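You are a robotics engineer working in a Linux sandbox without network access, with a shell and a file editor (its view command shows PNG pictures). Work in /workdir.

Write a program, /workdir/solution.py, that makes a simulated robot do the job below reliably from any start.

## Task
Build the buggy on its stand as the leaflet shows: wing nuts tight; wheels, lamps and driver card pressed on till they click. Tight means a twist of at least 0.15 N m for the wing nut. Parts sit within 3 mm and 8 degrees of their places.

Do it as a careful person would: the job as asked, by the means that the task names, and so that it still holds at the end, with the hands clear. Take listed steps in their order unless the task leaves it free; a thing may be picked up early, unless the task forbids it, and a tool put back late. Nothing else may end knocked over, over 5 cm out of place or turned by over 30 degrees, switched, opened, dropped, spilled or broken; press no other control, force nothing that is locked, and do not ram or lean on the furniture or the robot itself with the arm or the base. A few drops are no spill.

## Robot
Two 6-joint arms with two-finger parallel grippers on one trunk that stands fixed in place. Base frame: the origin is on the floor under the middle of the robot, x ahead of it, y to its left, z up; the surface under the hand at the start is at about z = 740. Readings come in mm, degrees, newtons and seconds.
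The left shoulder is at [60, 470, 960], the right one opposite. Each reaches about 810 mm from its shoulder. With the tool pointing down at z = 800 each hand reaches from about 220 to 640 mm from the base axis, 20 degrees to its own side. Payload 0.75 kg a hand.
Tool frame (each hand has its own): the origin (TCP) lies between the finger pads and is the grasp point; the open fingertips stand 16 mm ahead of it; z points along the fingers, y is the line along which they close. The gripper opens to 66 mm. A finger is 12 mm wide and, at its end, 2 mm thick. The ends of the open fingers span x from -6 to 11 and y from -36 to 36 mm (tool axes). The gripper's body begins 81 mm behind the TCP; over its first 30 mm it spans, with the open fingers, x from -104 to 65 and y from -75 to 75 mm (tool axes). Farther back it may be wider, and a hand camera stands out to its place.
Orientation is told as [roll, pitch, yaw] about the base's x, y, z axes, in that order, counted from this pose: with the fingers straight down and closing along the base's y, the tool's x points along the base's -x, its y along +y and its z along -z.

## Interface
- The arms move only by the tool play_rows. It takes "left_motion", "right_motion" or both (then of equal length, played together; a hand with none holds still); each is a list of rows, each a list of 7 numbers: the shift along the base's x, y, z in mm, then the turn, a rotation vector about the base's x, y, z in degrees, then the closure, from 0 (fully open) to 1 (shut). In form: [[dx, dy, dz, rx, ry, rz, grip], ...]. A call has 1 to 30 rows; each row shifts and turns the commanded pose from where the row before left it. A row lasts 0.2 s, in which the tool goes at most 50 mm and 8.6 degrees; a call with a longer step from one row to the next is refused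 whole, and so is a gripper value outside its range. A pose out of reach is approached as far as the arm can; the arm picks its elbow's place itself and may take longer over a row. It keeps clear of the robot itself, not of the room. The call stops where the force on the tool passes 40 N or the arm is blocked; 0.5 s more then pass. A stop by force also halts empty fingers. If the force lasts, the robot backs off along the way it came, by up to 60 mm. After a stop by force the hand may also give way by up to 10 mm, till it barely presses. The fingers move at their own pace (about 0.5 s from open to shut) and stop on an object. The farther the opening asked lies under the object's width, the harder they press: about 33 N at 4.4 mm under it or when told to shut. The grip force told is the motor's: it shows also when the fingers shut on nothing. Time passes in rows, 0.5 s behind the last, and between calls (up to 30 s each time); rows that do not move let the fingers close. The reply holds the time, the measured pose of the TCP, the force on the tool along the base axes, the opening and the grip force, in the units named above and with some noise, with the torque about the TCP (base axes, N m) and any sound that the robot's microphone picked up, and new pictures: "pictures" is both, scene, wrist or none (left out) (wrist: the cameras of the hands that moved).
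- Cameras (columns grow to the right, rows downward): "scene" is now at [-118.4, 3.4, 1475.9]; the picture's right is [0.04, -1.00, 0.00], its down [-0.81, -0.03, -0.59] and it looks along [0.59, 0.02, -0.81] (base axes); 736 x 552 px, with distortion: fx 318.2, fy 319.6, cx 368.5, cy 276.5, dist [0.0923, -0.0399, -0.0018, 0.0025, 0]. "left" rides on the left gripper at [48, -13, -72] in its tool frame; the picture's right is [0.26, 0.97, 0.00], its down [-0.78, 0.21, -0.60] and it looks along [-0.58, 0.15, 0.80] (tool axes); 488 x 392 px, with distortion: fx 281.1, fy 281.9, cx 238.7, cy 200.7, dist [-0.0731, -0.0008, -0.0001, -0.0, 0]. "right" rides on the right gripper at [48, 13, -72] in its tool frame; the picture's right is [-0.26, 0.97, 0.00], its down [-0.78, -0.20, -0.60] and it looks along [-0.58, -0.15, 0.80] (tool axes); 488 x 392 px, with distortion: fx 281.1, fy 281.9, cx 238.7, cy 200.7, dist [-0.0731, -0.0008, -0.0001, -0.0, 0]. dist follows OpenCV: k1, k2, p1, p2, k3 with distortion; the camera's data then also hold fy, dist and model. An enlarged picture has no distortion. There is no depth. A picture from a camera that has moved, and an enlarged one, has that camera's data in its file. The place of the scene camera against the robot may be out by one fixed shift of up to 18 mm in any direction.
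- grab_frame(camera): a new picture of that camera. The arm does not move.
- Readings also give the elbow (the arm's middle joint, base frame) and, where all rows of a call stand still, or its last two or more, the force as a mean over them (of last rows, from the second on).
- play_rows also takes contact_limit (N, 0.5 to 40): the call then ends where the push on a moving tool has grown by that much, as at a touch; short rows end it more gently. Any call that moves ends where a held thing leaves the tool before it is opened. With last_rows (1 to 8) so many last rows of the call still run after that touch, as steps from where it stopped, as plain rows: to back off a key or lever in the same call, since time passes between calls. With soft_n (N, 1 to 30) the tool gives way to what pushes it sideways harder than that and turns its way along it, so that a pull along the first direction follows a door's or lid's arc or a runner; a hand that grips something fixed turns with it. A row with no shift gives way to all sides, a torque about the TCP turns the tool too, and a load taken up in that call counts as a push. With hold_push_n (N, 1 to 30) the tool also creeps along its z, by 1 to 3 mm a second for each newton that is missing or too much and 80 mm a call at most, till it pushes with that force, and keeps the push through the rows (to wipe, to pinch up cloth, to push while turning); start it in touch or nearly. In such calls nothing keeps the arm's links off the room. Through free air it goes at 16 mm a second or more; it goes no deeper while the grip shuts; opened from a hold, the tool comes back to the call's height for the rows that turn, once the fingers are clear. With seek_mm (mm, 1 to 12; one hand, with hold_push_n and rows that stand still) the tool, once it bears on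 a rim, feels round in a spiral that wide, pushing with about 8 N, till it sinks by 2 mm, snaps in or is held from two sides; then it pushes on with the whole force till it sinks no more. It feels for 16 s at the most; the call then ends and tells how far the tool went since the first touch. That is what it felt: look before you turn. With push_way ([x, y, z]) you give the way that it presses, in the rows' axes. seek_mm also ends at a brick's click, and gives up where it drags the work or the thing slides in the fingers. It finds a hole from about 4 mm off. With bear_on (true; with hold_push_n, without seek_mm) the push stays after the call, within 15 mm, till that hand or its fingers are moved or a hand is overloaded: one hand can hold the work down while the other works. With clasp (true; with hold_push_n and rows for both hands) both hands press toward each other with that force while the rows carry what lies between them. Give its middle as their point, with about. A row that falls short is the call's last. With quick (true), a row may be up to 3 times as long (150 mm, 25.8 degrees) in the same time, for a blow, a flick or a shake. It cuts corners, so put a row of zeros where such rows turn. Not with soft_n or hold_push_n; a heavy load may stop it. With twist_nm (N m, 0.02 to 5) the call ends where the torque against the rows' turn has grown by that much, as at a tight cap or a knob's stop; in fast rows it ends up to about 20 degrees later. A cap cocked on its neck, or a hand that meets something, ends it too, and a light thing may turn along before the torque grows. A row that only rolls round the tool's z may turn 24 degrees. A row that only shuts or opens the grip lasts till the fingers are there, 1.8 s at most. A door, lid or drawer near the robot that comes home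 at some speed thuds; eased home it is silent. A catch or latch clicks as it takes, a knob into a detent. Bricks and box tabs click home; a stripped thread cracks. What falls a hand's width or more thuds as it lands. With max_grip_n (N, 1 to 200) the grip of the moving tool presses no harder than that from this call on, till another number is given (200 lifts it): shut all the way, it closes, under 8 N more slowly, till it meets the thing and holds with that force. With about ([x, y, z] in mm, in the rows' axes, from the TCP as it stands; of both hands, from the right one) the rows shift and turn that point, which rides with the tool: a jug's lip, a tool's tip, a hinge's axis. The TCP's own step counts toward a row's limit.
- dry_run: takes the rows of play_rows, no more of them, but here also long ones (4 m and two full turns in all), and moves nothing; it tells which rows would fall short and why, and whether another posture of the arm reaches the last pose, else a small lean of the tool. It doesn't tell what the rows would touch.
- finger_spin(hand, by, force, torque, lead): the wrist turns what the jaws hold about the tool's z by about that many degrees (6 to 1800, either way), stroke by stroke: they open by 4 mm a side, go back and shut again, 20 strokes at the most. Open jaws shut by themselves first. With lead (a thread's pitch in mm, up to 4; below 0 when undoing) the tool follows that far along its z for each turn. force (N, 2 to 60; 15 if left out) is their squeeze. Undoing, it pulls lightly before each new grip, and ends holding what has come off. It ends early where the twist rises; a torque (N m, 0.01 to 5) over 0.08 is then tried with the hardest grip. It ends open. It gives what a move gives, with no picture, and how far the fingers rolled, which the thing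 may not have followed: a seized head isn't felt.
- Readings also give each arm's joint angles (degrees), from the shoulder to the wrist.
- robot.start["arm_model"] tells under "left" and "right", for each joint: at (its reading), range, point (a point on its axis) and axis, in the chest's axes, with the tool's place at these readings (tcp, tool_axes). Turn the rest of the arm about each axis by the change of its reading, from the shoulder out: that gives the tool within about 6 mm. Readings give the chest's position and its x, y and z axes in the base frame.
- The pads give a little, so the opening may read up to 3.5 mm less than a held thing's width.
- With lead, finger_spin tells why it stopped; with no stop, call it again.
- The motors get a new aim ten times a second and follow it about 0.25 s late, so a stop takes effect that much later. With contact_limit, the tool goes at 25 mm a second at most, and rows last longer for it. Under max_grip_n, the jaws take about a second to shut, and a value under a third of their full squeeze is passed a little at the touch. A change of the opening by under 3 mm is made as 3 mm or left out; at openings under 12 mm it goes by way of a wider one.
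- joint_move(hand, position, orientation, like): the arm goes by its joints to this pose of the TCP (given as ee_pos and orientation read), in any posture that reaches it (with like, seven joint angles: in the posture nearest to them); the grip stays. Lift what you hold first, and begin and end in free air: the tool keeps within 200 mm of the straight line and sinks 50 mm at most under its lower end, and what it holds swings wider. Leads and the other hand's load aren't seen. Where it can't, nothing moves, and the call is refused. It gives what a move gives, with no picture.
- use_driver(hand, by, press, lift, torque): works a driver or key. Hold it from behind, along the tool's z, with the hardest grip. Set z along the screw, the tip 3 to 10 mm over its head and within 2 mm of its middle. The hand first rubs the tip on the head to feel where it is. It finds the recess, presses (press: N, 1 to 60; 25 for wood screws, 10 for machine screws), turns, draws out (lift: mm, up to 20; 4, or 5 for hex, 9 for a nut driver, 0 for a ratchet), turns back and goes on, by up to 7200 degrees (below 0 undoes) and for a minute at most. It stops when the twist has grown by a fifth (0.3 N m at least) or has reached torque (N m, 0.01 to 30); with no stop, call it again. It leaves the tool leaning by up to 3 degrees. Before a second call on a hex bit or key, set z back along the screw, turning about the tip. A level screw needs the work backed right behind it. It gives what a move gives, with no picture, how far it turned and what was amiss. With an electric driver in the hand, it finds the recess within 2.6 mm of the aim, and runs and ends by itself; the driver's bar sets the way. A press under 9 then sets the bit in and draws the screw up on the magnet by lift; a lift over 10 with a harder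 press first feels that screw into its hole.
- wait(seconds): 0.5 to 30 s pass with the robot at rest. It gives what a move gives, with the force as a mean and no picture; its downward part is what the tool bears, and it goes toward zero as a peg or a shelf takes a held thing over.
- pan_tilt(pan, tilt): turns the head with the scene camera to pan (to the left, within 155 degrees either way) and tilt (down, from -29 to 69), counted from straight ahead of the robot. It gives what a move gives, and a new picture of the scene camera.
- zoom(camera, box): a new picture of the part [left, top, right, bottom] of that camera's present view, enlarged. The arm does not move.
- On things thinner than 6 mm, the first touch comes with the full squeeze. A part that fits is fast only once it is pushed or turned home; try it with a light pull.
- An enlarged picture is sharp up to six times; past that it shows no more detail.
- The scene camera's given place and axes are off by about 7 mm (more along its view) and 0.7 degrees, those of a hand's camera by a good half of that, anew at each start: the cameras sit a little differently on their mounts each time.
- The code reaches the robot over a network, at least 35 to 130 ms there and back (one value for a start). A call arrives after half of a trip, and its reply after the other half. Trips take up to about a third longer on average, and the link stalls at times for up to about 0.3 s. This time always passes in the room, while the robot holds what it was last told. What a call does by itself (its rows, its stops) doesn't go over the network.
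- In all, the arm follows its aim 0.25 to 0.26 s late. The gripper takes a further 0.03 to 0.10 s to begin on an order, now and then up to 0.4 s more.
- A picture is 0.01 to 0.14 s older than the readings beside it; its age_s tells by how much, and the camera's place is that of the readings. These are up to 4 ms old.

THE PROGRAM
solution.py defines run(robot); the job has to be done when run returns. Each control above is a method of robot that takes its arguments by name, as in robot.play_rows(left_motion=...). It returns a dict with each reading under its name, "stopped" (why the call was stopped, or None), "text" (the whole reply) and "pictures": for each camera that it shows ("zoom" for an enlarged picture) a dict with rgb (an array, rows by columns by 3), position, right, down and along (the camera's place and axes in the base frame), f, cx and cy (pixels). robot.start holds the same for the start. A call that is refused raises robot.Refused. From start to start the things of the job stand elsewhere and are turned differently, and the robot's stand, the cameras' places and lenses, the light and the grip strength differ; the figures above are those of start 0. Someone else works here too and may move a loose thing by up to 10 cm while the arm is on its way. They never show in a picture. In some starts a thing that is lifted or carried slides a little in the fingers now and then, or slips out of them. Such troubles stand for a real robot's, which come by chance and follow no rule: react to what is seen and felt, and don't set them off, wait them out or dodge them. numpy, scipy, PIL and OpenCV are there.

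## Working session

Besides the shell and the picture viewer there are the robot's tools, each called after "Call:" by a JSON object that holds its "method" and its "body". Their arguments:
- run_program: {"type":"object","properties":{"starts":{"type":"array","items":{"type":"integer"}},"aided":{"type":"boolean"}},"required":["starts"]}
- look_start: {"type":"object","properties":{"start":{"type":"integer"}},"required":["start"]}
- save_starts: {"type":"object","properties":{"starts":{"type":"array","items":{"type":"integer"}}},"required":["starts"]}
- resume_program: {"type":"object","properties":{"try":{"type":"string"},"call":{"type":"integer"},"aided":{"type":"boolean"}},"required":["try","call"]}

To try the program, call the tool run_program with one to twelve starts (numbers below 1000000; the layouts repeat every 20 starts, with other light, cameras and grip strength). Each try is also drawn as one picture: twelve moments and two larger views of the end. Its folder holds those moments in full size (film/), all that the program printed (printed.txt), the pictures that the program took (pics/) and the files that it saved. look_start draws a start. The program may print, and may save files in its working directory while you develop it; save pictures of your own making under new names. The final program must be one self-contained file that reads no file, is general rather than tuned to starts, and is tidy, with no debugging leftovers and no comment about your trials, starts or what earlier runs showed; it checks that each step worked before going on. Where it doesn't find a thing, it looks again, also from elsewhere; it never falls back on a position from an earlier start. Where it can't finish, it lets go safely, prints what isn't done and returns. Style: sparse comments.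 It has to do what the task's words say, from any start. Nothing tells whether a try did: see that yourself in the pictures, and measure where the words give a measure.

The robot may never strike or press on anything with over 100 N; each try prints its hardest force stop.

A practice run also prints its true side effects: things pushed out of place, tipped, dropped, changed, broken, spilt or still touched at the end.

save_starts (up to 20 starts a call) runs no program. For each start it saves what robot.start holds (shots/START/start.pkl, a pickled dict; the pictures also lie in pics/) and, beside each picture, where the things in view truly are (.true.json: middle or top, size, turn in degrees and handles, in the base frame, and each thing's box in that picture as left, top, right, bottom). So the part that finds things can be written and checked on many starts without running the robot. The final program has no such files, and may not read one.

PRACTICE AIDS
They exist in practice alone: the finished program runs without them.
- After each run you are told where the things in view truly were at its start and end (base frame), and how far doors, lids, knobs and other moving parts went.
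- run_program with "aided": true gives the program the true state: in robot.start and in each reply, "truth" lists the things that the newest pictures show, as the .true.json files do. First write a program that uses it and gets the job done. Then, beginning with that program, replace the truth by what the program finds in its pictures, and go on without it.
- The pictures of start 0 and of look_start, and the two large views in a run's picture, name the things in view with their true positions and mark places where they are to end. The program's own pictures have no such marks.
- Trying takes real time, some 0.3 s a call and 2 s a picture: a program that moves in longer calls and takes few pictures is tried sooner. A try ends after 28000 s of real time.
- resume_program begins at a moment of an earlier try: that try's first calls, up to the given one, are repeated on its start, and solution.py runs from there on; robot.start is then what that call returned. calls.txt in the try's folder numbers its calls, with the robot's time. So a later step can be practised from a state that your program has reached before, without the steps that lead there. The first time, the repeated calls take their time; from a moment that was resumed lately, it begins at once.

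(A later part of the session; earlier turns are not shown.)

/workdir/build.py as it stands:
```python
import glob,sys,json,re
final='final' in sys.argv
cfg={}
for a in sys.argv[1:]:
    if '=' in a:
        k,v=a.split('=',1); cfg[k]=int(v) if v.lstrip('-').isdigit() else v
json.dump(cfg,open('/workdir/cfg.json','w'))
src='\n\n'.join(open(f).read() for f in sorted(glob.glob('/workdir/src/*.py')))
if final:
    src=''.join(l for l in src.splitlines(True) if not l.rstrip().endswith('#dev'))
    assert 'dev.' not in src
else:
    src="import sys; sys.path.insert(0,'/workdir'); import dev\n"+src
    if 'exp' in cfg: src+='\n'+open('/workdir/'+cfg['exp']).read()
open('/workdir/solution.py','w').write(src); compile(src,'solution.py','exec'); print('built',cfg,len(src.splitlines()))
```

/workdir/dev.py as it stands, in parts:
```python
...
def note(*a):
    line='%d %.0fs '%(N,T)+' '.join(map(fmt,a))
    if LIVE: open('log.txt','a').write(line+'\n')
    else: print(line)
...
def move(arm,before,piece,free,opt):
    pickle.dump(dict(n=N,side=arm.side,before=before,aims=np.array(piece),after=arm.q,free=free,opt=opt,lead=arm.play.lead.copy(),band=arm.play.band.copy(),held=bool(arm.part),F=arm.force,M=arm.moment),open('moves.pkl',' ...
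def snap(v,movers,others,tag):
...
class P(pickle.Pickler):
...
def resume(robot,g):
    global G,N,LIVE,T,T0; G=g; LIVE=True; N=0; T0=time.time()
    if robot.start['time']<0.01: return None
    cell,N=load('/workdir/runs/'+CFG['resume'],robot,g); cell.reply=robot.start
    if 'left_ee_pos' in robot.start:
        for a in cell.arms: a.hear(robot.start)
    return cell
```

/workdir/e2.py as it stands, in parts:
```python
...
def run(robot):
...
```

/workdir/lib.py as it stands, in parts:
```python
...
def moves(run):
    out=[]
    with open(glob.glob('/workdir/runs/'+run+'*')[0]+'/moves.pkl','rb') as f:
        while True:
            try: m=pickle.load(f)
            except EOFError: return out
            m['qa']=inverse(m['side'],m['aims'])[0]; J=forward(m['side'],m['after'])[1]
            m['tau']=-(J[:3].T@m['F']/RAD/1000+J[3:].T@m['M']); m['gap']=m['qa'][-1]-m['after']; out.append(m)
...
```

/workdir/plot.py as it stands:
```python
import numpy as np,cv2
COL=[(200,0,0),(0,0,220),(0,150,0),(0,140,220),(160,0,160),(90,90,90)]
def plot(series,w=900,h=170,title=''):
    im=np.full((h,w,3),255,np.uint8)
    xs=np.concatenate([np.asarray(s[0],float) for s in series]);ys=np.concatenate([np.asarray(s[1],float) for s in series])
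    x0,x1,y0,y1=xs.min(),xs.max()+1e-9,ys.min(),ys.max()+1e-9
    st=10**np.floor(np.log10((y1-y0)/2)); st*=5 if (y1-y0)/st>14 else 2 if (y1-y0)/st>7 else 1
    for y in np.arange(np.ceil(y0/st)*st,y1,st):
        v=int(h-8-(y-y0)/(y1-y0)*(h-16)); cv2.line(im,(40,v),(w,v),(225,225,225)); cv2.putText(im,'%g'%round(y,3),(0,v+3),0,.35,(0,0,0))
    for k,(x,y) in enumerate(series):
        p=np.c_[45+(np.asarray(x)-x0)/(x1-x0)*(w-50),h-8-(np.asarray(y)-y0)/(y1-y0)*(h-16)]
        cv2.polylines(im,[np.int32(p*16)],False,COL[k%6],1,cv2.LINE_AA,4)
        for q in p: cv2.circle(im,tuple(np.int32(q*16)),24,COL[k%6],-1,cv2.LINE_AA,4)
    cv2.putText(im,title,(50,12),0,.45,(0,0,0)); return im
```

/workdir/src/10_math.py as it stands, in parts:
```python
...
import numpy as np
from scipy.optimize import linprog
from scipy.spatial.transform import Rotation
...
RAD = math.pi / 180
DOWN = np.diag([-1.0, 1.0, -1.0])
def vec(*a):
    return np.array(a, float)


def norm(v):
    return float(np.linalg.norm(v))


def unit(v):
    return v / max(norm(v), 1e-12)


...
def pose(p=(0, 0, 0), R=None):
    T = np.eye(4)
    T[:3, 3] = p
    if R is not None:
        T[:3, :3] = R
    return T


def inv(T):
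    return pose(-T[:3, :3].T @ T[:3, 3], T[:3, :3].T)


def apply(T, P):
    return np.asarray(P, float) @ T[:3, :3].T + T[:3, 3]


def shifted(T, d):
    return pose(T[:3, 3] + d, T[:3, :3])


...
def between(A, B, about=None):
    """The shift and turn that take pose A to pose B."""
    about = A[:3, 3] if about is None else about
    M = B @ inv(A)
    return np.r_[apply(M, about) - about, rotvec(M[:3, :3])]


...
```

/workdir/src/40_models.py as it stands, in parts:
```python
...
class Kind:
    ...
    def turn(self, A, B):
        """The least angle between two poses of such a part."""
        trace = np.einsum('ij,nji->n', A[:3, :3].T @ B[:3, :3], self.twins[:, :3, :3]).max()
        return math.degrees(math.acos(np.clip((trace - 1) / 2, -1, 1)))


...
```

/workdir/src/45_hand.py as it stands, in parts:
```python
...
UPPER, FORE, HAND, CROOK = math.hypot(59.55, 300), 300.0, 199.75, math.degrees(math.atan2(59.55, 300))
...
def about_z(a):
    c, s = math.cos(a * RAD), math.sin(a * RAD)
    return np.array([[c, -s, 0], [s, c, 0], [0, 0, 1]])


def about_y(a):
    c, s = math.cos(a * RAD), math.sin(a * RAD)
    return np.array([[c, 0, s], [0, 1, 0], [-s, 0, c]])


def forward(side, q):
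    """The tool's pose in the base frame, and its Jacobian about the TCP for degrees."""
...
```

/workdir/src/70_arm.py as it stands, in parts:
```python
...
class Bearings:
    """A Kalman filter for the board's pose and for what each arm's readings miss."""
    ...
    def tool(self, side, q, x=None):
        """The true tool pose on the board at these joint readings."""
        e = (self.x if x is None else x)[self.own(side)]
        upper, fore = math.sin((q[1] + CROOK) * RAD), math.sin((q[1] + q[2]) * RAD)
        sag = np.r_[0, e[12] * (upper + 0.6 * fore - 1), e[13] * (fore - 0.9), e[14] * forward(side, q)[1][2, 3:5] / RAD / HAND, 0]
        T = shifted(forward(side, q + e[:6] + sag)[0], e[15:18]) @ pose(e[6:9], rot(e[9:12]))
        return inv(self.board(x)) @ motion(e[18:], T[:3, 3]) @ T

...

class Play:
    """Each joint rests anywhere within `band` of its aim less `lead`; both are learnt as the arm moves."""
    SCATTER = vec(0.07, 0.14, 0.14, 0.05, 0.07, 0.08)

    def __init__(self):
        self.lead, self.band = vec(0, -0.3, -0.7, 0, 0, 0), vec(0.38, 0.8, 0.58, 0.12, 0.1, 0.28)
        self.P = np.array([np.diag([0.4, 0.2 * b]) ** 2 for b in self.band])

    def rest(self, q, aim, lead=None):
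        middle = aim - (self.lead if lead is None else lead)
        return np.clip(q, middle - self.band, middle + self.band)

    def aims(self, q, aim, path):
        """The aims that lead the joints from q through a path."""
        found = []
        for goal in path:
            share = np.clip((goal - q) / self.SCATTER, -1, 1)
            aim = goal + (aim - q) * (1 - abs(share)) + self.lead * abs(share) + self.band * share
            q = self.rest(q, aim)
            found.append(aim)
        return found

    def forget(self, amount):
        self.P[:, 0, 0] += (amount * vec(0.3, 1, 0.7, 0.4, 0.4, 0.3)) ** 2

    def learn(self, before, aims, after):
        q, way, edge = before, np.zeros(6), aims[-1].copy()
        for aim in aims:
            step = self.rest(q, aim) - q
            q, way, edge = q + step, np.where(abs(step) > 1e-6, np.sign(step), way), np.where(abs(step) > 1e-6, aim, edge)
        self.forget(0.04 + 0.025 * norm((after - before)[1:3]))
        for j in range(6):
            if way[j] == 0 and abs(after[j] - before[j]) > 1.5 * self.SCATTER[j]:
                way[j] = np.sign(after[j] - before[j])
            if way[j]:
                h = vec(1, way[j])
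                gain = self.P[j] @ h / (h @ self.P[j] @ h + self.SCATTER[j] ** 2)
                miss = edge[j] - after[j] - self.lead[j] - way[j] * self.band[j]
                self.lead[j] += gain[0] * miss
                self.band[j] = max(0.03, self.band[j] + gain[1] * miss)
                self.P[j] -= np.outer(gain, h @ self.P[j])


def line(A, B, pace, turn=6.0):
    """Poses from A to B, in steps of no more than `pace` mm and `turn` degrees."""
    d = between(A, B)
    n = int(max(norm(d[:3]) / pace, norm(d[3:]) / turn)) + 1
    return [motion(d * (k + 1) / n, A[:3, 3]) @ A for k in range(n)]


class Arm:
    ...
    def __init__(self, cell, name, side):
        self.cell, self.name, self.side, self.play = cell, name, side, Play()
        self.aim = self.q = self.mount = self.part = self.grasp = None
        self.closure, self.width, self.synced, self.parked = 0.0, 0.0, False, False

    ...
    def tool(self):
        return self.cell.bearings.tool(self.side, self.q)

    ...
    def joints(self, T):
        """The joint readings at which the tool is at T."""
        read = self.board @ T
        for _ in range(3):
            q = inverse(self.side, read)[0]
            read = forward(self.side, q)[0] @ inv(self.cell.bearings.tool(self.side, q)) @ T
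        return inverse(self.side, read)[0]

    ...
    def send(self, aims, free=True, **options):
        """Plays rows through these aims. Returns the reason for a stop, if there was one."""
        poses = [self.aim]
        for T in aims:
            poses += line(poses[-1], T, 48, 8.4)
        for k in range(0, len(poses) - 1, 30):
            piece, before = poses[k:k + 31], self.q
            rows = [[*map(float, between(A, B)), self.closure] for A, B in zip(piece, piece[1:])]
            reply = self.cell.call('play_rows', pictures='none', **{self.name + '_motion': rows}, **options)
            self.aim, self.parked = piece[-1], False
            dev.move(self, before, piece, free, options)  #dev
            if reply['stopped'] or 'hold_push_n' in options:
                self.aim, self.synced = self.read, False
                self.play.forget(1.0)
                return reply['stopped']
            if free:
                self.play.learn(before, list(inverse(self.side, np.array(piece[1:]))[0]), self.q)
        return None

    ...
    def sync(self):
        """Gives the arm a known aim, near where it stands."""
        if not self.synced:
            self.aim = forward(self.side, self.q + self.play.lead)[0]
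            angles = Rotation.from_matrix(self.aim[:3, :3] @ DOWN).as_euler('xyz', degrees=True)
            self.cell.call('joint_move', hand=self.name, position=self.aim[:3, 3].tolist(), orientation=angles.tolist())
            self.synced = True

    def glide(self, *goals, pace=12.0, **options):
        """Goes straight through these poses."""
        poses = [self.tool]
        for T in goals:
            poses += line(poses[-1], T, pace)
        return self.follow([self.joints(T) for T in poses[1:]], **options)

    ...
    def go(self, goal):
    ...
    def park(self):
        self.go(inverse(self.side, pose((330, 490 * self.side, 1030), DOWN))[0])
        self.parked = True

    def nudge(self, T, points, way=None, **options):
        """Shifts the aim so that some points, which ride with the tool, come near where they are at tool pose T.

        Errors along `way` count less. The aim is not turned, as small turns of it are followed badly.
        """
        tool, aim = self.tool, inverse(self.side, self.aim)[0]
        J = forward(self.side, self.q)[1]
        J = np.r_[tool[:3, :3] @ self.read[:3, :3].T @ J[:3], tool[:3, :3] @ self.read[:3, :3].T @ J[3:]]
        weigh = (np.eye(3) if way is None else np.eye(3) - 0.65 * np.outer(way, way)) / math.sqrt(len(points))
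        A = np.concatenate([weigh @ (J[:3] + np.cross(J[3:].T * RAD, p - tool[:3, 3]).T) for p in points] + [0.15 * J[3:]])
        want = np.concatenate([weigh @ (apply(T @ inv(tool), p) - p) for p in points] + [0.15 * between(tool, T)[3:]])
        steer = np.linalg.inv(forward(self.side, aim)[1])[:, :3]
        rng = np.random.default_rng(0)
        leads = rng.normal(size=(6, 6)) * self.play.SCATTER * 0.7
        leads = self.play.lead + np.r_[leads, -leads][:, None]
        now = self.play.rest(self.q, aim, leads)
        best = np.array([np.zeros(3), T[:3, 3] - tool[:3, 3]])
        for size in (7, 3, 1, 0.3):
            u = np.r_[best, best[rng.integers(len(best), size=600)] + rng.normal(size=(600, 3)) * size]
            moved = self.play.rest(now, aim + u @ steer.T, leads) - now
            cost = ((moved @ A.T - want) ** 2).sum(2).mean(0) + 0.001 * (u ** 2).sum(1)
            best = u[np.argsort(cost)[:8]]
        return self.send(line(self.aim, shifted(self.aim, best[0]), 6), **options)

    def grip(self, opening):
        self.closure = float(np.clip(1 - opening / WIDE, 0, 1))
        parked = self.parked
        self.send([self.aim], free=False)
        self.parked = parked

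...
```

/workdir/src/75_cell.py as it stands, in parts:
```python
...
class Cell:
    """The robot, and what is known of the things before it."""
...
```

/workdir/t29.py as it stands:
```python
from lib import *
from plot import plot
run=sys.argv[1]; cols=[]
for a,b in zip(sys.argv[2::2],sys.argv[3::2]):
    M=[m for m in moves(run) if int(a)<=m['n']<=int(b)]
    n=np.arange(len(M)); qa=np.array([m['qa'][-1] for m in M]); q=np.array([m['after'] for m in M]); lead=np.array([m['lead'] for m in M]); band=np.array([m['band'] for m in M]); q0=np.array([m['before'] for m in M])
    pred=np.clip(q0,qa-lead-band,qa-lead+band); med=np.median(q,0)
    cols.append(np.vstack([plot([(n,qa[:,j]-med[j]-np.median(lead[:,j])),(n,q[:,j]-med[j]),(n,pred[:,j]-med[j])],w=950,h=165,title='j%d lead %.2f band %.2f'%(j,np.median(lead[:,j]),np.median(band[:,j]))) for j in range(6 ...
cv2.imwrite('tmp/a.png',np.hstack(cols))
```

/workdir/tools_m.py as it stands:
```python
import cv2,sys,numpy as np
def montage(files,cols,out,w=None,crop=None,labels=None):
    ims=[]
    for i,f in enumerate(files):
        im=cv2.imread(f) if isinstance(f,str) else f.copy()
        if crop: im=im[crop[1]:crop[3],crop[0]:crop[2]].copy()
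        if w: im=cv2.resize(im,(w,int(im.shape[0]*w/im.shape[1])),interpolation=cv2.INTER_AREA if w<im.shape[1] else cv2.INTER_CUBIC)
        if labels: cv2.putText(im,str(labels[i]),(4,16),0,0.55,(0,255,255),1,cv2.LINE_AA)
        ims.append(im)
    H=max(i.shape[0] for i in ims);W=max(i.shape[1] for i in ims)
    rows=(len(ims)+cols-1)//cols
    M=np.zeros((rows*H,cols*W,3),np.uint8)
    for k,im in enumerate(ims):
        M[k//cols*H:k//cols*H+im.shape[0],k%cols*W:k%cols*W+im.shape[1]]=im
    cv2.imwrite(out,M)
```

View /workdir/tmp/a.png

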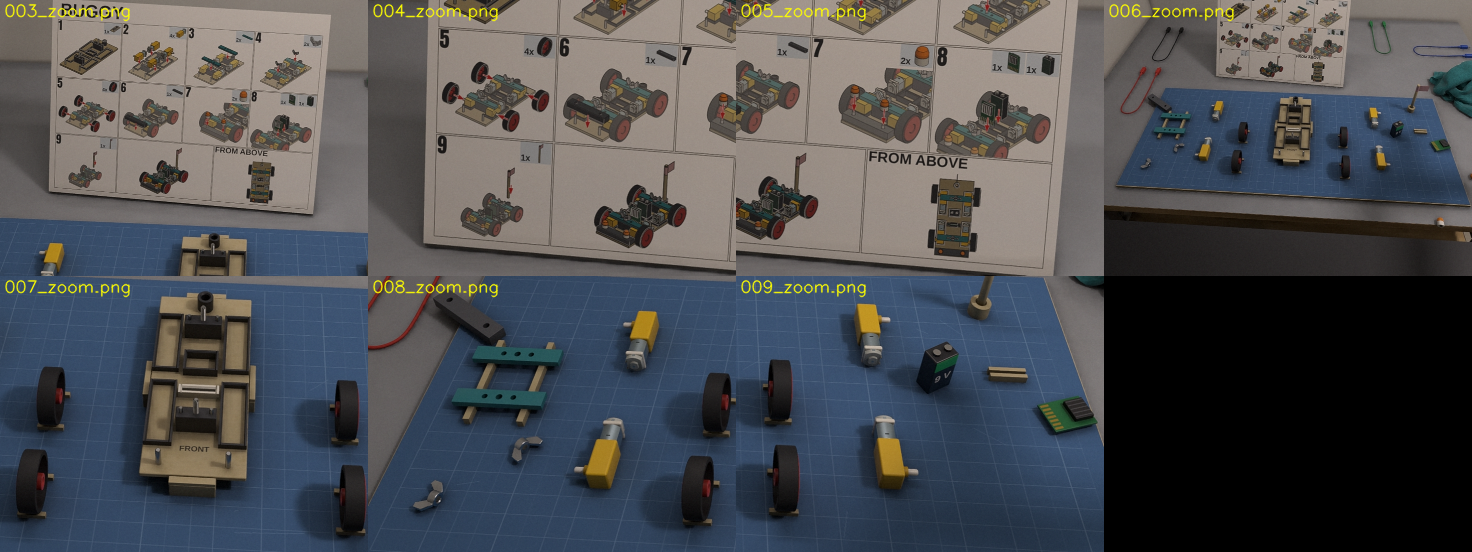

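```bash
cd /workdir && export OMP_NUM_THREADS=1 && cat > t33.py <<'E'
from lib import *
rows=[]
for r in sorted(glob.glob('runs/01[5-9]_*')+glob.glob('runs/0[2-9]*')):
    if not os.path.exists(r+'/moves.pkl'): continue
    for m in moves(os.path.basename(r)):
        if not m['free'] or m['opt']: continue
        q=m['before'].copy(); way=np.zeros(6); run=np.zeros(6); edge=m['qa'][-1].copy(); last=np.zeros(6)
        for k,a in enumerate(m['qa'][1:]):
            n=np.clip(q,a-m['lead']-m['band'],a-m['lead']+m['band']); s=n-q; q=n
            for j in range(6):
                if abs(s[j])>1e-6:
                    run[j]=run[j]+abs(s[j]) if np.sign(s[j])==way[j] else abs(s[j]); way[j]=np.sign(s[j]); edge[j]=a[j]; last[j]=len(m['qa'])-2-k
        rows.append((r,m['side'],m['after'],way,run,edge-m['after'],last,m['held'],m['n']))
pickle.dump(rows,open('tmp/gaps.pkl','wb'))
for key in sorted({(r[0],r[1]) for r in rows}):
    R=[r for r in rows if (r[0],r[1])==key]
    if len(R)<12: continue
    q=np.array([r[2] for r in R]);way=np.array([r[3] for r in R]);run=np.array([r[4] for r in R]);gap=np.array([r[5] for r in R])
    tz=np.array([ (lambda T:T[:2,2]@unit(T[:2,3]-(60,470*key[1])))(forward(key[1],x)[0]) for x in q])
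    up=np.sin((q[:,1]+CROOK)*RAD); fo=np.sin((q[:,1]+q[:,2])*RAD)
    out=[]
    for j in range(6):
        i=run[:,j]>0.5
        F=[way[:,j],np.ones(len(R))]+{1:[up+0.6*fo+0.25*tz-1.2],2:[fo+0.4*tz-1],4:[tz]}.get(j,[])
        A=np.array(F).T[i]
        if i.sum()<5: out.append('-'); continue
        w=np.ones(i.sum())
        for _ in range(8):
            c=np.linalg.lstsq(A*w[:,None],gap[i,j]*w,rcond=None)[0]; e=gap[i,j]-A@c; w=1/np.sqrt(1+(e/0.2)**2)
        out.append('%s s%.2f'%(c,1.48*np.median(abs(e))))
    print(key[0][5:],key[1],len(R),*out)
E
python t33.py
```

```text
015_start0 -1 110 [ 0.31 -0.04] s0.16 [ 0.75 -1.07 -0.99] s0.23 [ 0.55 -0.54 -0.08] s0.23 [ 0.08 -0.13] s0.38 [ 0.14  0.03 -0.27] s0.31 [0.39 0.09] s0.34
015_start0 1 85 [ 0.36 -0.08] s0.31 [ 0.79 -1.09 -1.14] s0.27 [ 0.39 -0.43 -0.41] s0.30 [0.02 0.13] s0.46 [ 0.05 -0.1  -0.19] s0.26 [ 0.37 -0.1 ] s0.41
016_start0 1 94 - - - - - -
017_start0 1 138 - - [ 0.24 -0.07 -2.83] s0.31 - - [ 0.3  -0.17] s0.20
018_start0 -1 33 [ 0.3  -0.08] s0.09 [ 1.13 -1.   -1.46] s0.33 [ 0.54 -0.59 -0.77] s0.52 [ 0.18 -0.41] s0.65 [ 0.08 -0.12  0.29] s0.21 [0.24 0.69] s1.21
018_start10 1 33 [0.28 0.03] s0.08 [ 0.84 -1.08 -1.58] s0.26 [ 0.3  -0.53  0.08] s0.14 [0.13 0.04] s0.27 [ 0.09 -0.01 -0.05] s0.32 [0.4  0.02] s0.23
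018_start4 1 33 [ 0.25 -0.17] s0.05 [ 0.59 -1.03  0.08] s0.46 [ 0.38 -0.47 -1.29] s0.55 [0.1  0.14] s0.19 [ 0.1   0.13 -0.39] s0.28 [0.2 0. ] s0.23
018_start9 -1 35 [ 0.33 -0.05] s0.07 [ 0.51 -0.96 -0.44] s0.19 [ 0.42 -0.51 -0.56] s0.30 [0.08 0.14] s0.46 [ 0.08 -0.33  0.76] s0.23 [ 0.22 -0.04] s0.33
```

```bash
cd /workdir && cat e1.py; tail -n 40 runs/016_start0/solution.py | head -60; cat t31.py t32.py | head -60; sed -n 30,45p runs/015_start0/calls.txt | cut -c1-260
```

```text
def run(robot):
    dev.resume(robot,globals())
    cell=Cell(robot); arm=cell.arms[0]; cell.arms[1].park(); arm.park()
    q=vec(42,48,50,25,55,30)
    arm.go(q); qa=inverse(1,arm.aim)[0]
    import pickle
    L=[]; E5=np.eye(6)[5]; sg=[1]
    def rec(tag,qa,t): L.append((tag,qa.copy(),arm.q,arm.force,arm.moment,cell.reply['left_joint angles'],cell.reply['time']-t))
    def jm(qa,tag):
        sg[0]*=-1; qa=qa+E5*sg[0]*.5
        T=forward(1,qa)[0]; t=cell.reply['time']
        r=cell.call('joint_move',hand='left',position=T[:3,3].tolist(),orientation=Rotation.from_matrix(T[:3,:3]@DOWN).as_euler('xyz',degrees=True).tolist())
        arm.aim=T; rec(tag,qa,t)
    def r1(qa,tag):
        t=cell.reply['time']; arm.send([forward(1,qa+E5*1.2)[0],forward(1,qa)[0]]); rec(tag,qa,t)
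    def r4(qa,tag):
        t=cell.reply['time']; arm.send([forward(1,qa+E5*4)[0],forward(1,qa)[0]]); rec(tag,qa,t)
    for f in (jm,r1,r4):
        jm(qa,'s')
        for j,st,n in ((4,.1,6),(3,.1,6),(0,.15,6),(1,.25,8),(2,.25,8)):
            for s in (1,-1):
                for k in range(n):
                    qa[j]+=s*st; f(qa,f.__name__)
    pickle.dump(L,open('e.pkl','wb'))
        if leg.last:
            return insert(cell, arm, seat, leg)
        set_down(cell, arm, leg)


# ---------------------------------------------------------------- the job

def run(robot):
    cell = dev.resume(robot, globals())  #dev
    if cell is None:  #dev
        cell = Cell(robot)
        cell.survey()
        for arm in cell.arms[::-1]:
            cell.orient(arm)
        dev.checkpoint(cell, 'start')  #dev
    for seat in cell.seats[:dev.UPTO]:
        if not seat.part:
            mount(cell, seat)
            dev.checkpoint(cell, seat.name)  #dev

def run(robot):
    dev.resume(robot,globals())
    cell=Cell(robot); arm=cell.arms[0]; cell.arms[1].park(); arm.park()
    q=vec(42,48,50,25,55,30)
    arm.go(q); qa=inverse(1,arm.aim)[0]
    import pickle
    L=[]
    def jm(qa,tag):
        T=forward(1,qa)[0]; b=arm.q; t=cell.reply['time']
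        r=cell.call('joint_move',hand='left',position=T[:3,3].tolist(),orientation=Rotation.from_matrix(T[:3,:3]@DOWN).as_euler('xyz',degrees=True).tolist(),like=[*qa[:2].tolist(),0,*qa[2:].tolist()])
        arm.aim=T; L.append((tag,qa.copy(),arm.q,arm.force,arm.moment,r['left_joint angles'],r['time']-t))
    def rw(qa,tag):
        t=cell.reply['time']; arm.send([forward(1,qa)[0]]); L.append((tag,qa.copy(),arm.q,arm.force,arm.moment,cell.reply['left_joint angles'],cell.reply['time']-t))
    for f in (jm,rw):
        jm(qa,'s'); print(cell.reply['text'][-300:])
        for j,st,n in ((4,.1,8),(3,.1,8),(0,.1,10),(1,.2,10),(2,.2,10)):
            for s in (1,-1):
                for k in range(n):
                    qa[j]+=s*st; f(qa,f.__name__)
    pickle.dump(L,open('e.pkl','wb'))
from lib import *
from plot import plot
L=pickle.load(open('runs/016_start0/e.pkl','rb')); cols=[]
for tag in('jm','rw'):
    M=[l for l in L if l[0]==tag]; n=np.arange(len(M)); qa=np.array([m[1] for m in M]); q=np.array([m[2] for m in M]); F=np.array([m[3] for m in M])
    E=[];D=[];P=[];TAU=[]
    for a,b,f in zip(qa,q,F):
        T,J=forward(1,a); dw=(b-a)[3:]-vec(-.15,.15,.1); d=np.r_[-np.linalg.solve(J[:3,:3],J[:3,3:]@dw),dw]; E.append(J[3:]@d); D.append(d); P.append(forward(1,b)[0][:3,3]-T[:3,3]); TAU.append(-J[:3,:3].T@f/RAD/1000)
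    E,D,P,TAU=map(np.array,(E,D,P,TAU))
    ims=[plot([(n,E[:,k]) for k in range(3)]+[(n,np.linalg.norm(E,axis=1))],w=950,h=220,title='rot err'),plot([(n,P[:,k]) for k in range(3)],w=950,h=200,title='tcp-aim')]
    for j,kp in enumerate((.75,4.6,4)):
        g=(qa+D-q)[:,j]; ims.append(plot([(n,g-g.mean()),(n,TAU[:,j]/kp)],w=950,h=170,title='gap, tau/kp j%d'%j))
    cols.append(np.vstack(ims))
cv2.imwrite('tmp/a.png',np.hstack(cols))
from lib import *
M=moves('015'); rows=[]
last={}
for m in M:
    p=last.get(m['side']); last[m['side']]=m
    if p is None or abs(m['gap']).max()>4 or abs(p['gap']).max()>4: continue
    d=between(m['aims'][0],m['aims'][-1]); 
    rows.append((norm(d[:3]),norm(d[3:]),*(m['gap']-p['gap'])[3:],*(m['qa'][-1]-m['qa'][0])[3:]))
R=np.array(rows); pure=(R[:,1]<1e-6)&(R[:,0]>0)
print('pure',pure.sum(),R[pure,2:5].std(0),'turn',R[R[:,1]>1e-6,2:5].std(0),'still',R[R[:,0]<1e-9,2:5].std(0))
ims=[scatter([(R[pure,5+j],R[pure,2+j]),(R[~pure&(abs(R[:,5+j])<3),5+j],R[~pure&(abs(R[:,5+j])<3),2+j])],w=600,h=380,title='dgap vs daim j%d'%(j+3)) for j in range(3)]
ims+=[scatter([(R[pure,0],R[pure,2+j])],w=600,h=380,title='dgap vs |u| j%d'%(j+3)) for j in range(3)]
montage(ims,3,'tmp/a.png')
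30 56.3 s zoom
31 58.8 s play_rows
32 59.0 s zoom
33 60.7 s play_rows
34 60.9 s zoom
35 62.0 s play_rows
36 62.9 s play_rows
37 63.9 s play_rows
38 64.9 s play_rows
39 66.0 s play_rows
40 66.8 s play_rows
41 67.9 s play_rows
42 68.1 s zoom
43 69.5 s play_rows
44 69.6 s zoom
45 70.6 s play_rows
```

```bash
cd /workdir && python - <<'E'
import re
s=open('src/70_arm.py').read()
a=s.index('class Play:'); b=s.index('def line(')
s=s[:a]+'''class Play:
    """Each joint rests anywhere within its band round its aim less its lead; both are learnt as the arm moves."""
    SCATTER = vec(0.06, 0.14, 0.12, 0.05, 0.06, 0.1)

    def __init__(self, side):
        self.side, self.x = side, vec(0, 0, 0, 0, 0, 0, 0.31, 0.76, 0.45, 0.1, 0.1, 0.3)
        self.P = np.diag(vec(0.08, 0.25, 0.15, 0.08, 0.1, 0.1, 0.06, 0.15, 0.1, 0.04, 0.04, 0.08) ** 2)

    @property
    def band(self):
        return np.maximum(self.x[6:], 0.03)

    def lead(self, q):
        upper, fore = math.sin((q[1] + CROOK) * RAD), math.sin((q[1] + q[2]) * RAD)
        return self.x[:6] - vec(0, 0.83 * upper + 0.5 * fore, 0.52 * fore, 0, 0, 0)

    def rest(self, q, aim):
        middle = aim - self.lead(q)
        return np.clip(q, middle - self.band, middle + self.band)

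    def aims(self, q, aim, path):
        """The aims that lead the joints from q through a path."""
        found = []
        for goal in path:
            share = np.clip((goal - q) / self.SCATTER, -1, 1)
            aim = goal + (aim - q) * (1 - abs(share)) + self.lead(goal) * abs(share) + self.band * share
            q = self.rest(q, aim)
            found.append(aim)
        return found

    def learn(self, before, aims, after):
        q, way, gone, edge = before, np.zeros(6), np.zeros(6), aims[-1].copy()
        for aim in aims:
            step = self.rest(q, aim) - q
            moved = abs(step) > 1e-6
            gone = np.where(step * way < 0, 0, gone) + abs(step)
            q, way, edge = q + step, np.where(moved, np.sign(step), way), np.where(moved, aim, edge)
        self.P[:6, :6] += np.diag(self.SCATTER ** 2) * min(1.5, 0.03 + 0.04 * norm((after - before)[:5]))
        i = np.nonzero(gone > 2 * self.SCATTER)[0]
        H = np.c_[np.eye(6), np.diag(way)][i]
        # The arm's own solution for a pose is a little off in its turn.
        S = 0.18 * np.linalg.inv(forward(self.side, after)[1])[i, 3:]
        C = np.linalg.inv(H @ self.P @ H.T + S @ S.T + np.diag(self.SCATTER[i] ** 2))
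        miss = (edge - after - self.lead(after) - way * self.band)[i]
        gain = self.P @ H.T @ C / max(1, miss @ C @ miss / 20)
        self.x += gain @ miss
        self.P -= gain @ H @ self.P


'''+s[b:]
s=s.replace("cell, name, side, Play()","cell, name, side, Play(side)")
s=s.replace("                self.play.forget(1.0)\n","")
s=s.replace("self.q + self.play.lead)","self.q + self.play.lead(self.q))")
a=s.index('    def nudge('); b=s.index('    def grip(')
s=s[:a]+'''    def slant(self, at, way, side=1):
        """A way to come to a point, near `way`, on which none of the three big joints stands still or turns back."""
        out = unit((at - apply(inv(self.board), vec(60, 470 * self.side, 960))) * (1, 1, 0))
        axes = np.array([-Z, out, side * np.cross(Z, out)])
        shares = axes @ way
        slant = np.where(abs(shares) < 0.4, 0.4, shares) @ axes
        return slant / (slant @ way)

    def onward(self, shift, slant):
        """The nearest to a shift that the arm can make with no big joint turning back from its way along the slant."""
        B = self.tool[:3, :3] @ self.read[:3, :3].T @ np.linalg.inv(np.linalg.inv(forward(self.side, self.q)[1])[:3, :3])
        B = B * np.sign(np.linalg.solve(B, slant))
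        return B @ nnls(B, shift)[0]

    def creep(self, *shifts, **options):
        """Shifts the aim without turning it, which the arm follows best."""
        R = self.read[:3, :3] @ self.tool[:3, :3].T
        return self.send([shifted(self.aim, R @ d) for d in shifts], **options)

'''+s[b:]
s=s.replace("lead=arm","lead=arm")
open('src/70_arm.py','w').write(s)
s=open('src/10_math.py').read().replace('import linprog','import linprog, nnls'); open('src/10_math.py','w').write(s)
s=open('dev.py').read().replace('arm.play.lead.copy()','arm.play.lead(arm.q)'); open('dev.py','w').write(s)
E
cat > e3.py <<'E'
import os
def run(robot):
    dev.resume(robot,globals())
    S=int(os.getcwd().split('start')[-1])
    cell=Cell(robot); arm=cell.arms[S%2]; sd=arm.side
    for a in cell.arms: a.park()
    cell.bearings=Bearings(pose((465,0,749))); rng=np.random.default_rng(S)
    for at,lean,roll in (((-90,30,130),10,0),((60,0,130),40,60),((-20,0,130),25,-80)):
        at=vec(*at)*(1,sd,1); to=at+(405,-470*sd,0)
        R=about_z(math.atan2(to[1],to[0])/RAD)@about_y(-lean)@DOWN@about_z(roll*sd); T=pose(at,R)
        arm.go(arm.joints(shifted(T,Z*25))); dev.note('pose',arm.q,(arm.tool-T)[:3,3]-Z*25)
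        for k in range(6):
            way=-Z; a=arm.slant(at,way,1 if k<3 else -1); out=[]
            def err():
                d=(arm.tool-T)[:3,3]; h=-d@way; e=d+a*h; r=unit(to*(1,1,0)); return vec(e@r,e@np.cross(Z,r),h)
            arm.glide(shifted(T,Z*8-a*4),shifted(T,-a*11),pace=8) if 0 else 0
            arm.glide(shifted(T,-a*12),shifted(T,-a*5.5),pace=4); out.append(err()); turn=between(T,arm.tool)[3:]
            for h in (2.8,1.2,0):
                d=arm.onward((T-arm.tool)[:3,3]-a*h,a)
                arm.creep(d); out.append(err())
            dev.note(*out,'turn',turn)
E
python build.py exp=e3.py
```

```text
built {'exp': 'e3.py'} 1793
```

Call:
{"method": "run_program", "body": {"starts": [0,1,4,9]}}

```text
start 0: the program ran to its end; ended at 101 s after 79 calls; force stops 0; side effects: none; picture: runs/019_start0/film.png
truly, at the start (base frame, mm): yellow drive motor middle [405.0, 282.0, 760.0], turned 0.0 degrees; yellow drive motor middle [534.0, 282.0, 760.0], turned -180.0 degrees; yellow drive motor middle [406.0, -182.0, 760.0], turned 0.0 degrees; yellow drive motor middle [535.0, -182.0, 760.0], turned -180.0 degrees; teal clamp bar middle [457.0, 390.0, 760.0], turned -90.0 degrees; teal clamp bar middle [509.0, 390.0, 760.0], turned -90.0 degrees; grey bumper middle [562.0, 460.0, 755.0], turned -123.0 degrees; block battery middle [489.0, -230.0, 773.0], turned 120.0 degrees; flag mast middle [580.0, -303.0, 801.0], turned -90.0 degrees; red wheel middle [363.0, 184.0, 775.0], turned 0.0 degrees; red wheel middle [453.0, 184.0, 775.0], turned -180.0 degrees; red wheel middle [364.0, -84.0, 775.0], turned 0.0 degrees; red wheel middle [454.0, -84.0, 775.0], turned -180.0 degrees; wing nut middle [355.0, 415.0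, 755.0], turned 162.0 degrees; amber lamp middle [254.0, -290.0, 747.0], turned 82.0 degrees; wing nut middle [409.0, 351.0, 755.0], turned -34.0 degrees
truly, at the end (base frame, mm): yellow drive motor middle [405.0, 282.0, 760.0], turned 0.0 degrees; yellow drive motor middle [534.0, 282.0, 760.0], turned -180.0 degrees; yellow drive motor middle [406.0, -182.0, 760.0], turned 0.0 degrees; yellow drive motor middle [535.0, -182.0, 760.0], turned -180.0 degrees; teal clamp bar middle [457.0, 390.0, 760.0], turned -90.0 degrees; teal clamp bar middle [509.0, 390.0, 760.0], turned -90.0 degrees; grey bumper middle [562.0, 460.0, 755.0], turned -123.0 degrees; block battery middle [489.0, -230.0, 773.0], turned 120.0 degrees; flag mast middle [580.0, -303.0, 801.0], turned -90.0 degrees; red wheel middle [363.0, 184.0, 775.0], turned 0.0 degrees; red wheel middle [453.0, 184.0, 775.0], turned -180.0 degrees; red wheel middle [364.0, -84.0, 775.0], turned 0.0 degrees; red wheel middle [454.0, -84.0, 775.0], turned -180.0 degrees; wing nut middle [355.0, 415.0, 755.0], turned 162.0 degrees; amber lamp middle [254.0, -290.0, 747.0], turned 82.0 degrees; wing nut middle [409.0, 351.0, 755.0], turned -34.0 degrees

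start 1: the program ran to its end; ended at 97 s after 79 calls; force stops 0; side effects: none; picture: runs/019_start1/film.png
truly, at the start (base frame, mm): yellow drive motor middle [405.0, 282.0, 760.0], turned 0.0 degrees; yellow drive motor middle [535.0, 282.0, 760.0], turned 180.0 degrees; yellow drive motor middle [405.0, -182.0, 760.0], turned 0.0 degrees; yellow drive motor middle [535.0, -182.0, 760.0], turned -180.0 degrees; teal clamp bar middle [457.0, 390.0, 760.0], turned -90.0 degrees; teal clamp bar middle [509.0, 390.0, 760.0], turned -90.0 degrees; grey bumper middle [587.0, 430.0, 755.0], turned 60.0 degrees; block battery middle [523.0, -239.0, 773.0], turned -138.0 degrees; flag mast middle [580.0, -303.0, 801.0], turned -90.0 degrees; red wheel middle [363.0, 184.0, 775.0], turned 0.0 degrees; red wheel middle [453.0, 184.0, 775.0], turned -180.0 degrees; red wheel middle [363.0, -84.0, 775.0], turned 0.0 degrees; red wheel middle [453.0, -84.0, 775.0], turned 180.0 degrees; wing nut middle [418.0, 363.0, 755.0], turned 101.0 degrees; amber lamp middle [296.0, -242.0, 756.0], turned 127.0 degrees; wing nut middle [476.0, 305.0, 755.0], turned 109.0 degrees
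truly, at the end (base frame, mm): yellow drive motor middle [405.0, 282.0, 760.0], turned 0.0 degrees; yellow drive motor middle [535.0, 282.0, 760.0], turned 180.0 degrees; yellow drive motor middle [405.0, -182.0, 760.0], turned 0.0 degrees; yellow drive motor middle [535.0, -182.0, 760.0], turned -180.0 degrees; teal clamp bar middle [457.0, 390.0, 760.0], turned -90.0 degrees; teal clamp bar middle [509.0, 390.0, 760.0], turned -90.0 degrees; grey bumper middle [587.0, 430.0, 755.0], turned 60.0 degrees; block battery middle [523.0, -239.0, 773.0], turned -138.0 degrees; red wheel middle [363.0, 184.0, 775.0], turned 0.0 degrees; red wheel middle [453.0, 184.0, 775.0], turned -180.0 degrees; red wheel middle [363.0, -84.0, 775.0], turned 0.0 degrees; red wheel middle [453.0, -84.0, 775.0], turned 180.0 degrees; wing nut middle [418.0, 363.0, 755.0], turned 101.0 degrees; amber lamp middle [296.0, -242.0, 756.0], turned 127.0 degrees; wing nut middle [476.0, 305.0, 755.0], turned 109.0 degrees; amber lamp middle [280.0, -198.0, 747.0], turned 171.0 degrees

start 4: the program ran to its end; ended at 93 s after 79 calls; force stops 0; side effects: none; picture: runs/019_start4/film.png
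truly, at the start (base frame, mm): yellow drive motor middle [405.0, 232.0, 760.0], turned 0.0 degrees; yellow drive motor middle [535.0, 232.0, 760.0], turned 180.0 degrees; yellow drive motor middle [405.0, -232.0, 760.0], turned 0.0 degrees; yellow drive motor middle [535.0, -232.0, 760.0], turned -180.0 degrees; teal clamp bar middle [457.0, 340.0, 760.0], turned -90.0 degrees; teal clamp bar middle [509.0, 340.0, 760.0], turned -90.0 degrees; grey bumper middle [336.0, 327.0, 755.0], turned 84.0 degrees; block battery middle [473.0, -274.0, 773.0], turned 70.0 degrees; flag mast middle [580.0, -353.0, 801.0], turned -90.0 degrees; red wheel middle [363.0, 134.0, 775.0], turned 0.0 degrees; red wheel middle [453.0, 134.0, 775.0], turned -180.0 degrees; red wheel middle [363.0, -134.0, 775.0], turned 0.0 degrees; red wheel middle [453.0, -134.0, 775.0], turned 180.0 degrees; wing nut middle [416.0, 388.0, 755.0], turned 143.0 degrees; amber lamp middle [300.0, -330.0, 756.0], turned 96.0 degrees; wing nut middle [566.0, 320.0, 755.0], turned -8.0 degrees
truly, at the end (base frame, mm): yellow drive motor middle [405.0, 232.0, 760.0], turned 0.0 degrees; yellow drive motor middle [535.0, 232.0, 760.0], turned 180.0 degrees; yellow drive motor middle [405.0, -232.0, 760.0], turned 0.0 degrees; yellow drive motor middle [535.0, -232.0, 760.0], turned -180.0 degrees; teal clamp bar middle [457.0, 340.0, 760.0], turned -90.0 degrees; teal clamp bar middle [509.0, 340.0, 760.0], turned -90.0 degrees; grey bumper middle [336.0, 327.0, 755.0], turned 84.0 degrees; block battery middle [473.0, -274.0, 773.0], turned 70.0 degrees; flag mast middle [580.0, -353.0, 801.0], turned -90.0 degrees; red wheel middle [363.0, 134.0, 775.0], turned 0.0 degrees; red wheel middle [453.0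, 134.0, 775.0], turned -180.0 degrees; red wheel middle [363.0, -134.0, 775.0], turned 0.0 degrees; red wheel middle [453.0, -134.0, 775.0], turned 180.0 degrees; wing nut middle [416.0, 388.0, 755.0], turned 143.0 degrees; amber lamp middle [300.0, -330.0, 756.0], turned 96.0 degrees; wing nut middle [566.0, 320.0, 755.0], turned -8.0 degrees

start 9: the program ran to its end; ended at 94 s after 79 calls; force stops 0; side effects: none; picture: runs/019_start9/film.png
truly, at the start (base frame, mm): yellow drive motor middle [405.0, 232.0, 760.0], turned 0.0 degrees; yellow drive motor middle [535.0, 232.0, 760.0], turned 180.0 degrees; yellow drive motor middle [405.0, -232.0, 760.0], turned 0.0 degrees; yellow drive motor middle [535.0, -232.0, 760.0], turned -180.0 degrees; teal clamp bar middle [457.0, 340.0, 760.0], turned -90.0 degrees; teal clamp bar middle [509.0, 340.0, 760.0], turned -90.0 degrees; grey bumper middle [600.0, 404.0, 755.0], turned 14.0 degrees; block battery middle [396.0, -314.0, 773.0], turned -5.0 degrees; flag mast middle [580.0, -353.0, 801.0], turned -90.0 degrees; red wheel middle [363.0, 134.0, 775.0], turned 0.0 degrees; red wheel middle [453.0, 134.0, 775.0], turned -180.0 degrees; red wheel middle [363.0, -134.0, 775.0], turned 0.0 degrees; red wheel middle [453.0, -134.0, 775.0], turned 180.0 degrees; wing nut middle [402.0, 397.0, 755.0], turned -17.0 degrees; amber lamp middle [613.0, -380.0, 756.0], turned -115.0 degrees; wing nut middle [399.0, 350.0, 755.0], turned -139.0 degrees
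truly, at the end (base frame, mm): yellow drive motor middle [405.0, 232.0, 760.0], turned 0.0 degrees; yellow drive motor middle [535.0, 232.0, 760.0], turned 180.0 degrees; yellow drive motor middle [405.0, -232.0, 760.0], turned 0.0 degrees; yellow drive motor middle [535.0, -232.0, 760.0], turned -180.0 degrees; teal clamp bar middle [457.0, 340.0, 760.0], turned -90.0 degrees; teal clamp bar middle [509.0, 340.0, 760.0], turned -90.0 degrees; grey bumper middle [600.0, 404.0, 755.0], turned 14.0 degrees; block battery middle [396.0, -314.0, 773.0], turned -5.0 degrees; flag mast middle [580.0, -353.0, 801.0], turned -90.0 degrees; red wheel middle [363.0, 134.0, 775.0], turned 0.0 degrees; red wheel middle [453.0, 134.0, 775.0], turned -180.0 degrees; red wheel middle [363.0, -134.0, 775.0], turned 0.0 degrees; red wheel middle [453.0, -134.0, 775.0], turned 180.0 degrees; wing nut middle [402.0, 397.0, 755.0], turned -17.0 degrees; wing nut middle [399.0, 350.0, 755.0], turned -139.0 degrees; amber lamp middle [298.0, -454.0, 747.0], turned 110.0 degrees
```

```bash
cd /workdir && cat runs/019_start0/log.txt runs/019_start1/log.txt | grep -v mount | cut -d' ' -f3-
```

```text
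key right joints allow a turn about the tool's z of [180.0, -170.0]
pose [54.8 34.3 70.3 -0.2 65.5 0.5] [-1.9 -3.5 -1.8]
[-1.4 0.7 4.9] [-0.7 -0.6 1.8] [0.2 -0.1 1.2] [-0.1 0.9 0.3] turn [0.3 0.1 0.0]
[0.8 1.9 7.1] [-0.6 0.0 2.3] [-1.5 -0.8 -0.2] [0.3 -1.0 -0.5] turn [-0.3 -0.1 -0.0]
[-0.0 1.2 6.5] [-0.6 -0.7 1.9] [-0.2 -1.1 0.5] [1.3 0.8 0.4] turn [-0.1 0.1 0.1]
[1.4 2.2 6.8] [-0.2 0.4 1.6] [-0.4 0.0 0.0] [-0.2 -0.1 0.0] turn [-0.4 -0.3 -0.1]
[1.6 0.8 6.9] [-1.3 -0.3 -0.1] [-0.3 -0.7 0.8] [0.5 -0.9 1.4] turn [-0.3 -0.1 0.1]
[-1.3 0.6 4.5] [0.4 0.4 2.1] [0.9 -0.0 2.4] [0.1 0.1 -0.7] turn [0.1 0.2 -0.0]
pose [45.1 42.0 64.6 0.2 33.6 -60.5] [0.9 2.2 -0.6]
[0.1 -3.2 5.3] [-0.4 1.0 3.4] [-1.2 -0.1 0.0] [0.8 0.1 0.5] turn [-0.2 0.2 -0.2]
[-1.1 -1.4 3.7] [1.6 0.5 4.0] [1.3 0.6 2.7] [1.2 -0.1 0.3] turn [0.3 0.0 -0.1]
[-0.7 -1.3 4.4] [-0.1 0.9 2.7] [0.4 0.9 2.0] [0.3 0.4 0.2] turn [-0.1 0.1 -0.1]
[0.8 -0.1 6.7] [-0.4 1.1 2.3] [-0.2 0.9 0.1] [0.1 -0.7 0.5] turn [-0.0 -0.2 0.2]
[0.7 0.6 5.6] [0.3 -1.1 4.2] [-0.3 0.0 1.3] [-1.6 1.2 -2.1] turn [-0.2 -0.2 0.2]
[0.2 0.0 5.2] [-0.3 0.6 2.8] [-0.2 0.1 1.0] [0.2 -0.2 -0.2] turn [0.3 -0.3 0.1]
pose [50.6 38.8 66.0 0.1 50.9 79.9] [-0.6 0.7 -5.9]
[5.4 1.2 11.0] [3.6 0.4 2.4] [4.2 0.5 2.4] [3.9 -0.2 1.0] turn [-0.6 -0.4 0.0]
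[-1.7 -1.6 3.5] [-0.1 -0.2 2.7] [-0.2 -0.3 1.3] [-0.2 1.1 0.6] turn [0.3 0.1 0.1]
[-1.1 -0.1 5.6] [-0.2 0.2 3.2] [1.0 0.1 1.4] [0.6 -0.5 -0.1] turn [0.4 0.1 0.2]
[-0.9 1.1 5.0] [0.9 -0.6 2.8] [1.2 -0.5 1.7] [1.0 0.0 0.7] turn [0.0 0.1 0.2]
[0.9 0.4 5.3] [1.5 -0.7 4.3] [2.0 -0.9 3.2] [2.3 -0.1 1.3] turn [0.1 0.0 0.2]
[-0.5 -0.1 5.0] [-0.2 0.1 2.2] [-0.2 0.4 1.4] [0.4 0.2 -0.4] turn [0.2 -0.2 0.1]
key right joints allow a turn about the tool's z of [180.0, -170.0]
pose [54.5 34.3 70.8 0.2 65.2 0.0] [-1.1 1.2 -4.4]
[3.9 -0.8 8.8] [3.4 0.5 3.9] [2.7 1.1 1.9] [3.1 1.2 1.3] turn [0.6 -0.3 -0.1]
[-2.2 -0.6 3.7] [0.0 -1.0 2.1] [1.0 1.2 2.1] [1.3 1.2 1.9] turn [-0.2 0.0 -0.0]
[-0.1 -0.1 6.5] [-1.0 0.4 2.2] [-0.6 0.6 1.3] [-0.3 0.5 -0.2] turn [0.1 0.1 -0.2]
[1.0 -1.0 6.3] [0.4 0.6 2.9] [0.8 0.5 1.0] [0.9 0.1 0.6] turn [-0.0 0.1 -0.1]
[-0.4 -0.2 5.8] [-2.5 0.1 1.4] [0.6 -0.0 1.2] [0.5 0.5 0.2] turn [0.1 -0.1 -0.0]
[1.8 0.5 5.6] [0.1 -0.2 2.4] [-0.1 0.4 1.3] [1.0 -0.7 0.8] turn [0.3 -0.3 0.1]
pose [45.2 42.3 64.3 0.0 33.7 -59.9] [0.5 -0.7 -1.2]
[-0.5 0.9 6.7] [-0.9 -0.8 1.4] [1.1 1.2 2.4] [0.3 0.3 -0.2] turn [-0.2 0.1 0.1]
[-0.8 0.9 5.6] [-0.5 -0.1 1.7] [0.7 0.3 2.4] [1.2 -0.9 -0.8] turn [-0.1 0.2 0.1]
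[0.6 -1.1 5.4] [0.2 1.1 3.4] [-0.6 -0.0 0.5] [-0.3 -0.1 0.0] turn [-0.1 0.1 0.1]
[0.9 -1.0 6.9] [1.0 0.3 4.5] [0.1 0.1 0.5] [0.9 -0.4 1.3] turn [0.2 -0.1 0.1]
[0.2 0.4 5.0] [0.1 1.2 2.4] [1.1 -0.5 2.4] [-0.5 0.4 -1.0] turn [-0.1 0.3 0.2]
[-0.1 0.4 5.2] [-0.5 0.3 2.7] [-0.7 0.5 0.6] [1.4 -0.5 1.5] turn [0.1 0.1 0.1]
pose [50.7 38.6 66.3 -0.2 50.5 80.1] [-0.6 -0.6 -5.6]
[1.7 1.4 7.0] [1.0 0.8 3.5] [1.2 0.6 2.3] [1.3 -0.5 -0.1] turn [0.2 -0.2 -0.0]
[1.2 -0.5 6.8] [1.9 1.3 4.9] [0.1 -0.5 -0.8] [0.2 -0.4 -0.8] turn [0.0 -0.2 -0.1]
[0.5 2.4 6.0] [1.6 1.8 4.0] [0.2 0.3 0.2] [1.1 0.5 0.3] turn [-0.1 0.0 -0.3]
[-0.1 -0.3 5.4] [-0.2 0.1 4.0] [-0.2 -0.5 1.2] [0.5 0.1 -0.9] turn [0.0 -0.2 0.3]
[-0.3 -0.0 5.4] [-0.7 0.3 3.0] [-0.3 0.2 0.4] [-0.1 0.1 0.4] turn [-0.0 -0.1 -0.1]
[-1.6 0.1 4.6] [0.5 -0.7 4.1] [-0.3 0.5 1.0] [0.0 -0.1 -0.7] turn [-0.2 0.0 -0.1]
```

```bash
cd /workdir && export OMP_NUM_THREADS=1 && python t29.py 019_start0 5 30 55 79
```

```text
(no output)
```

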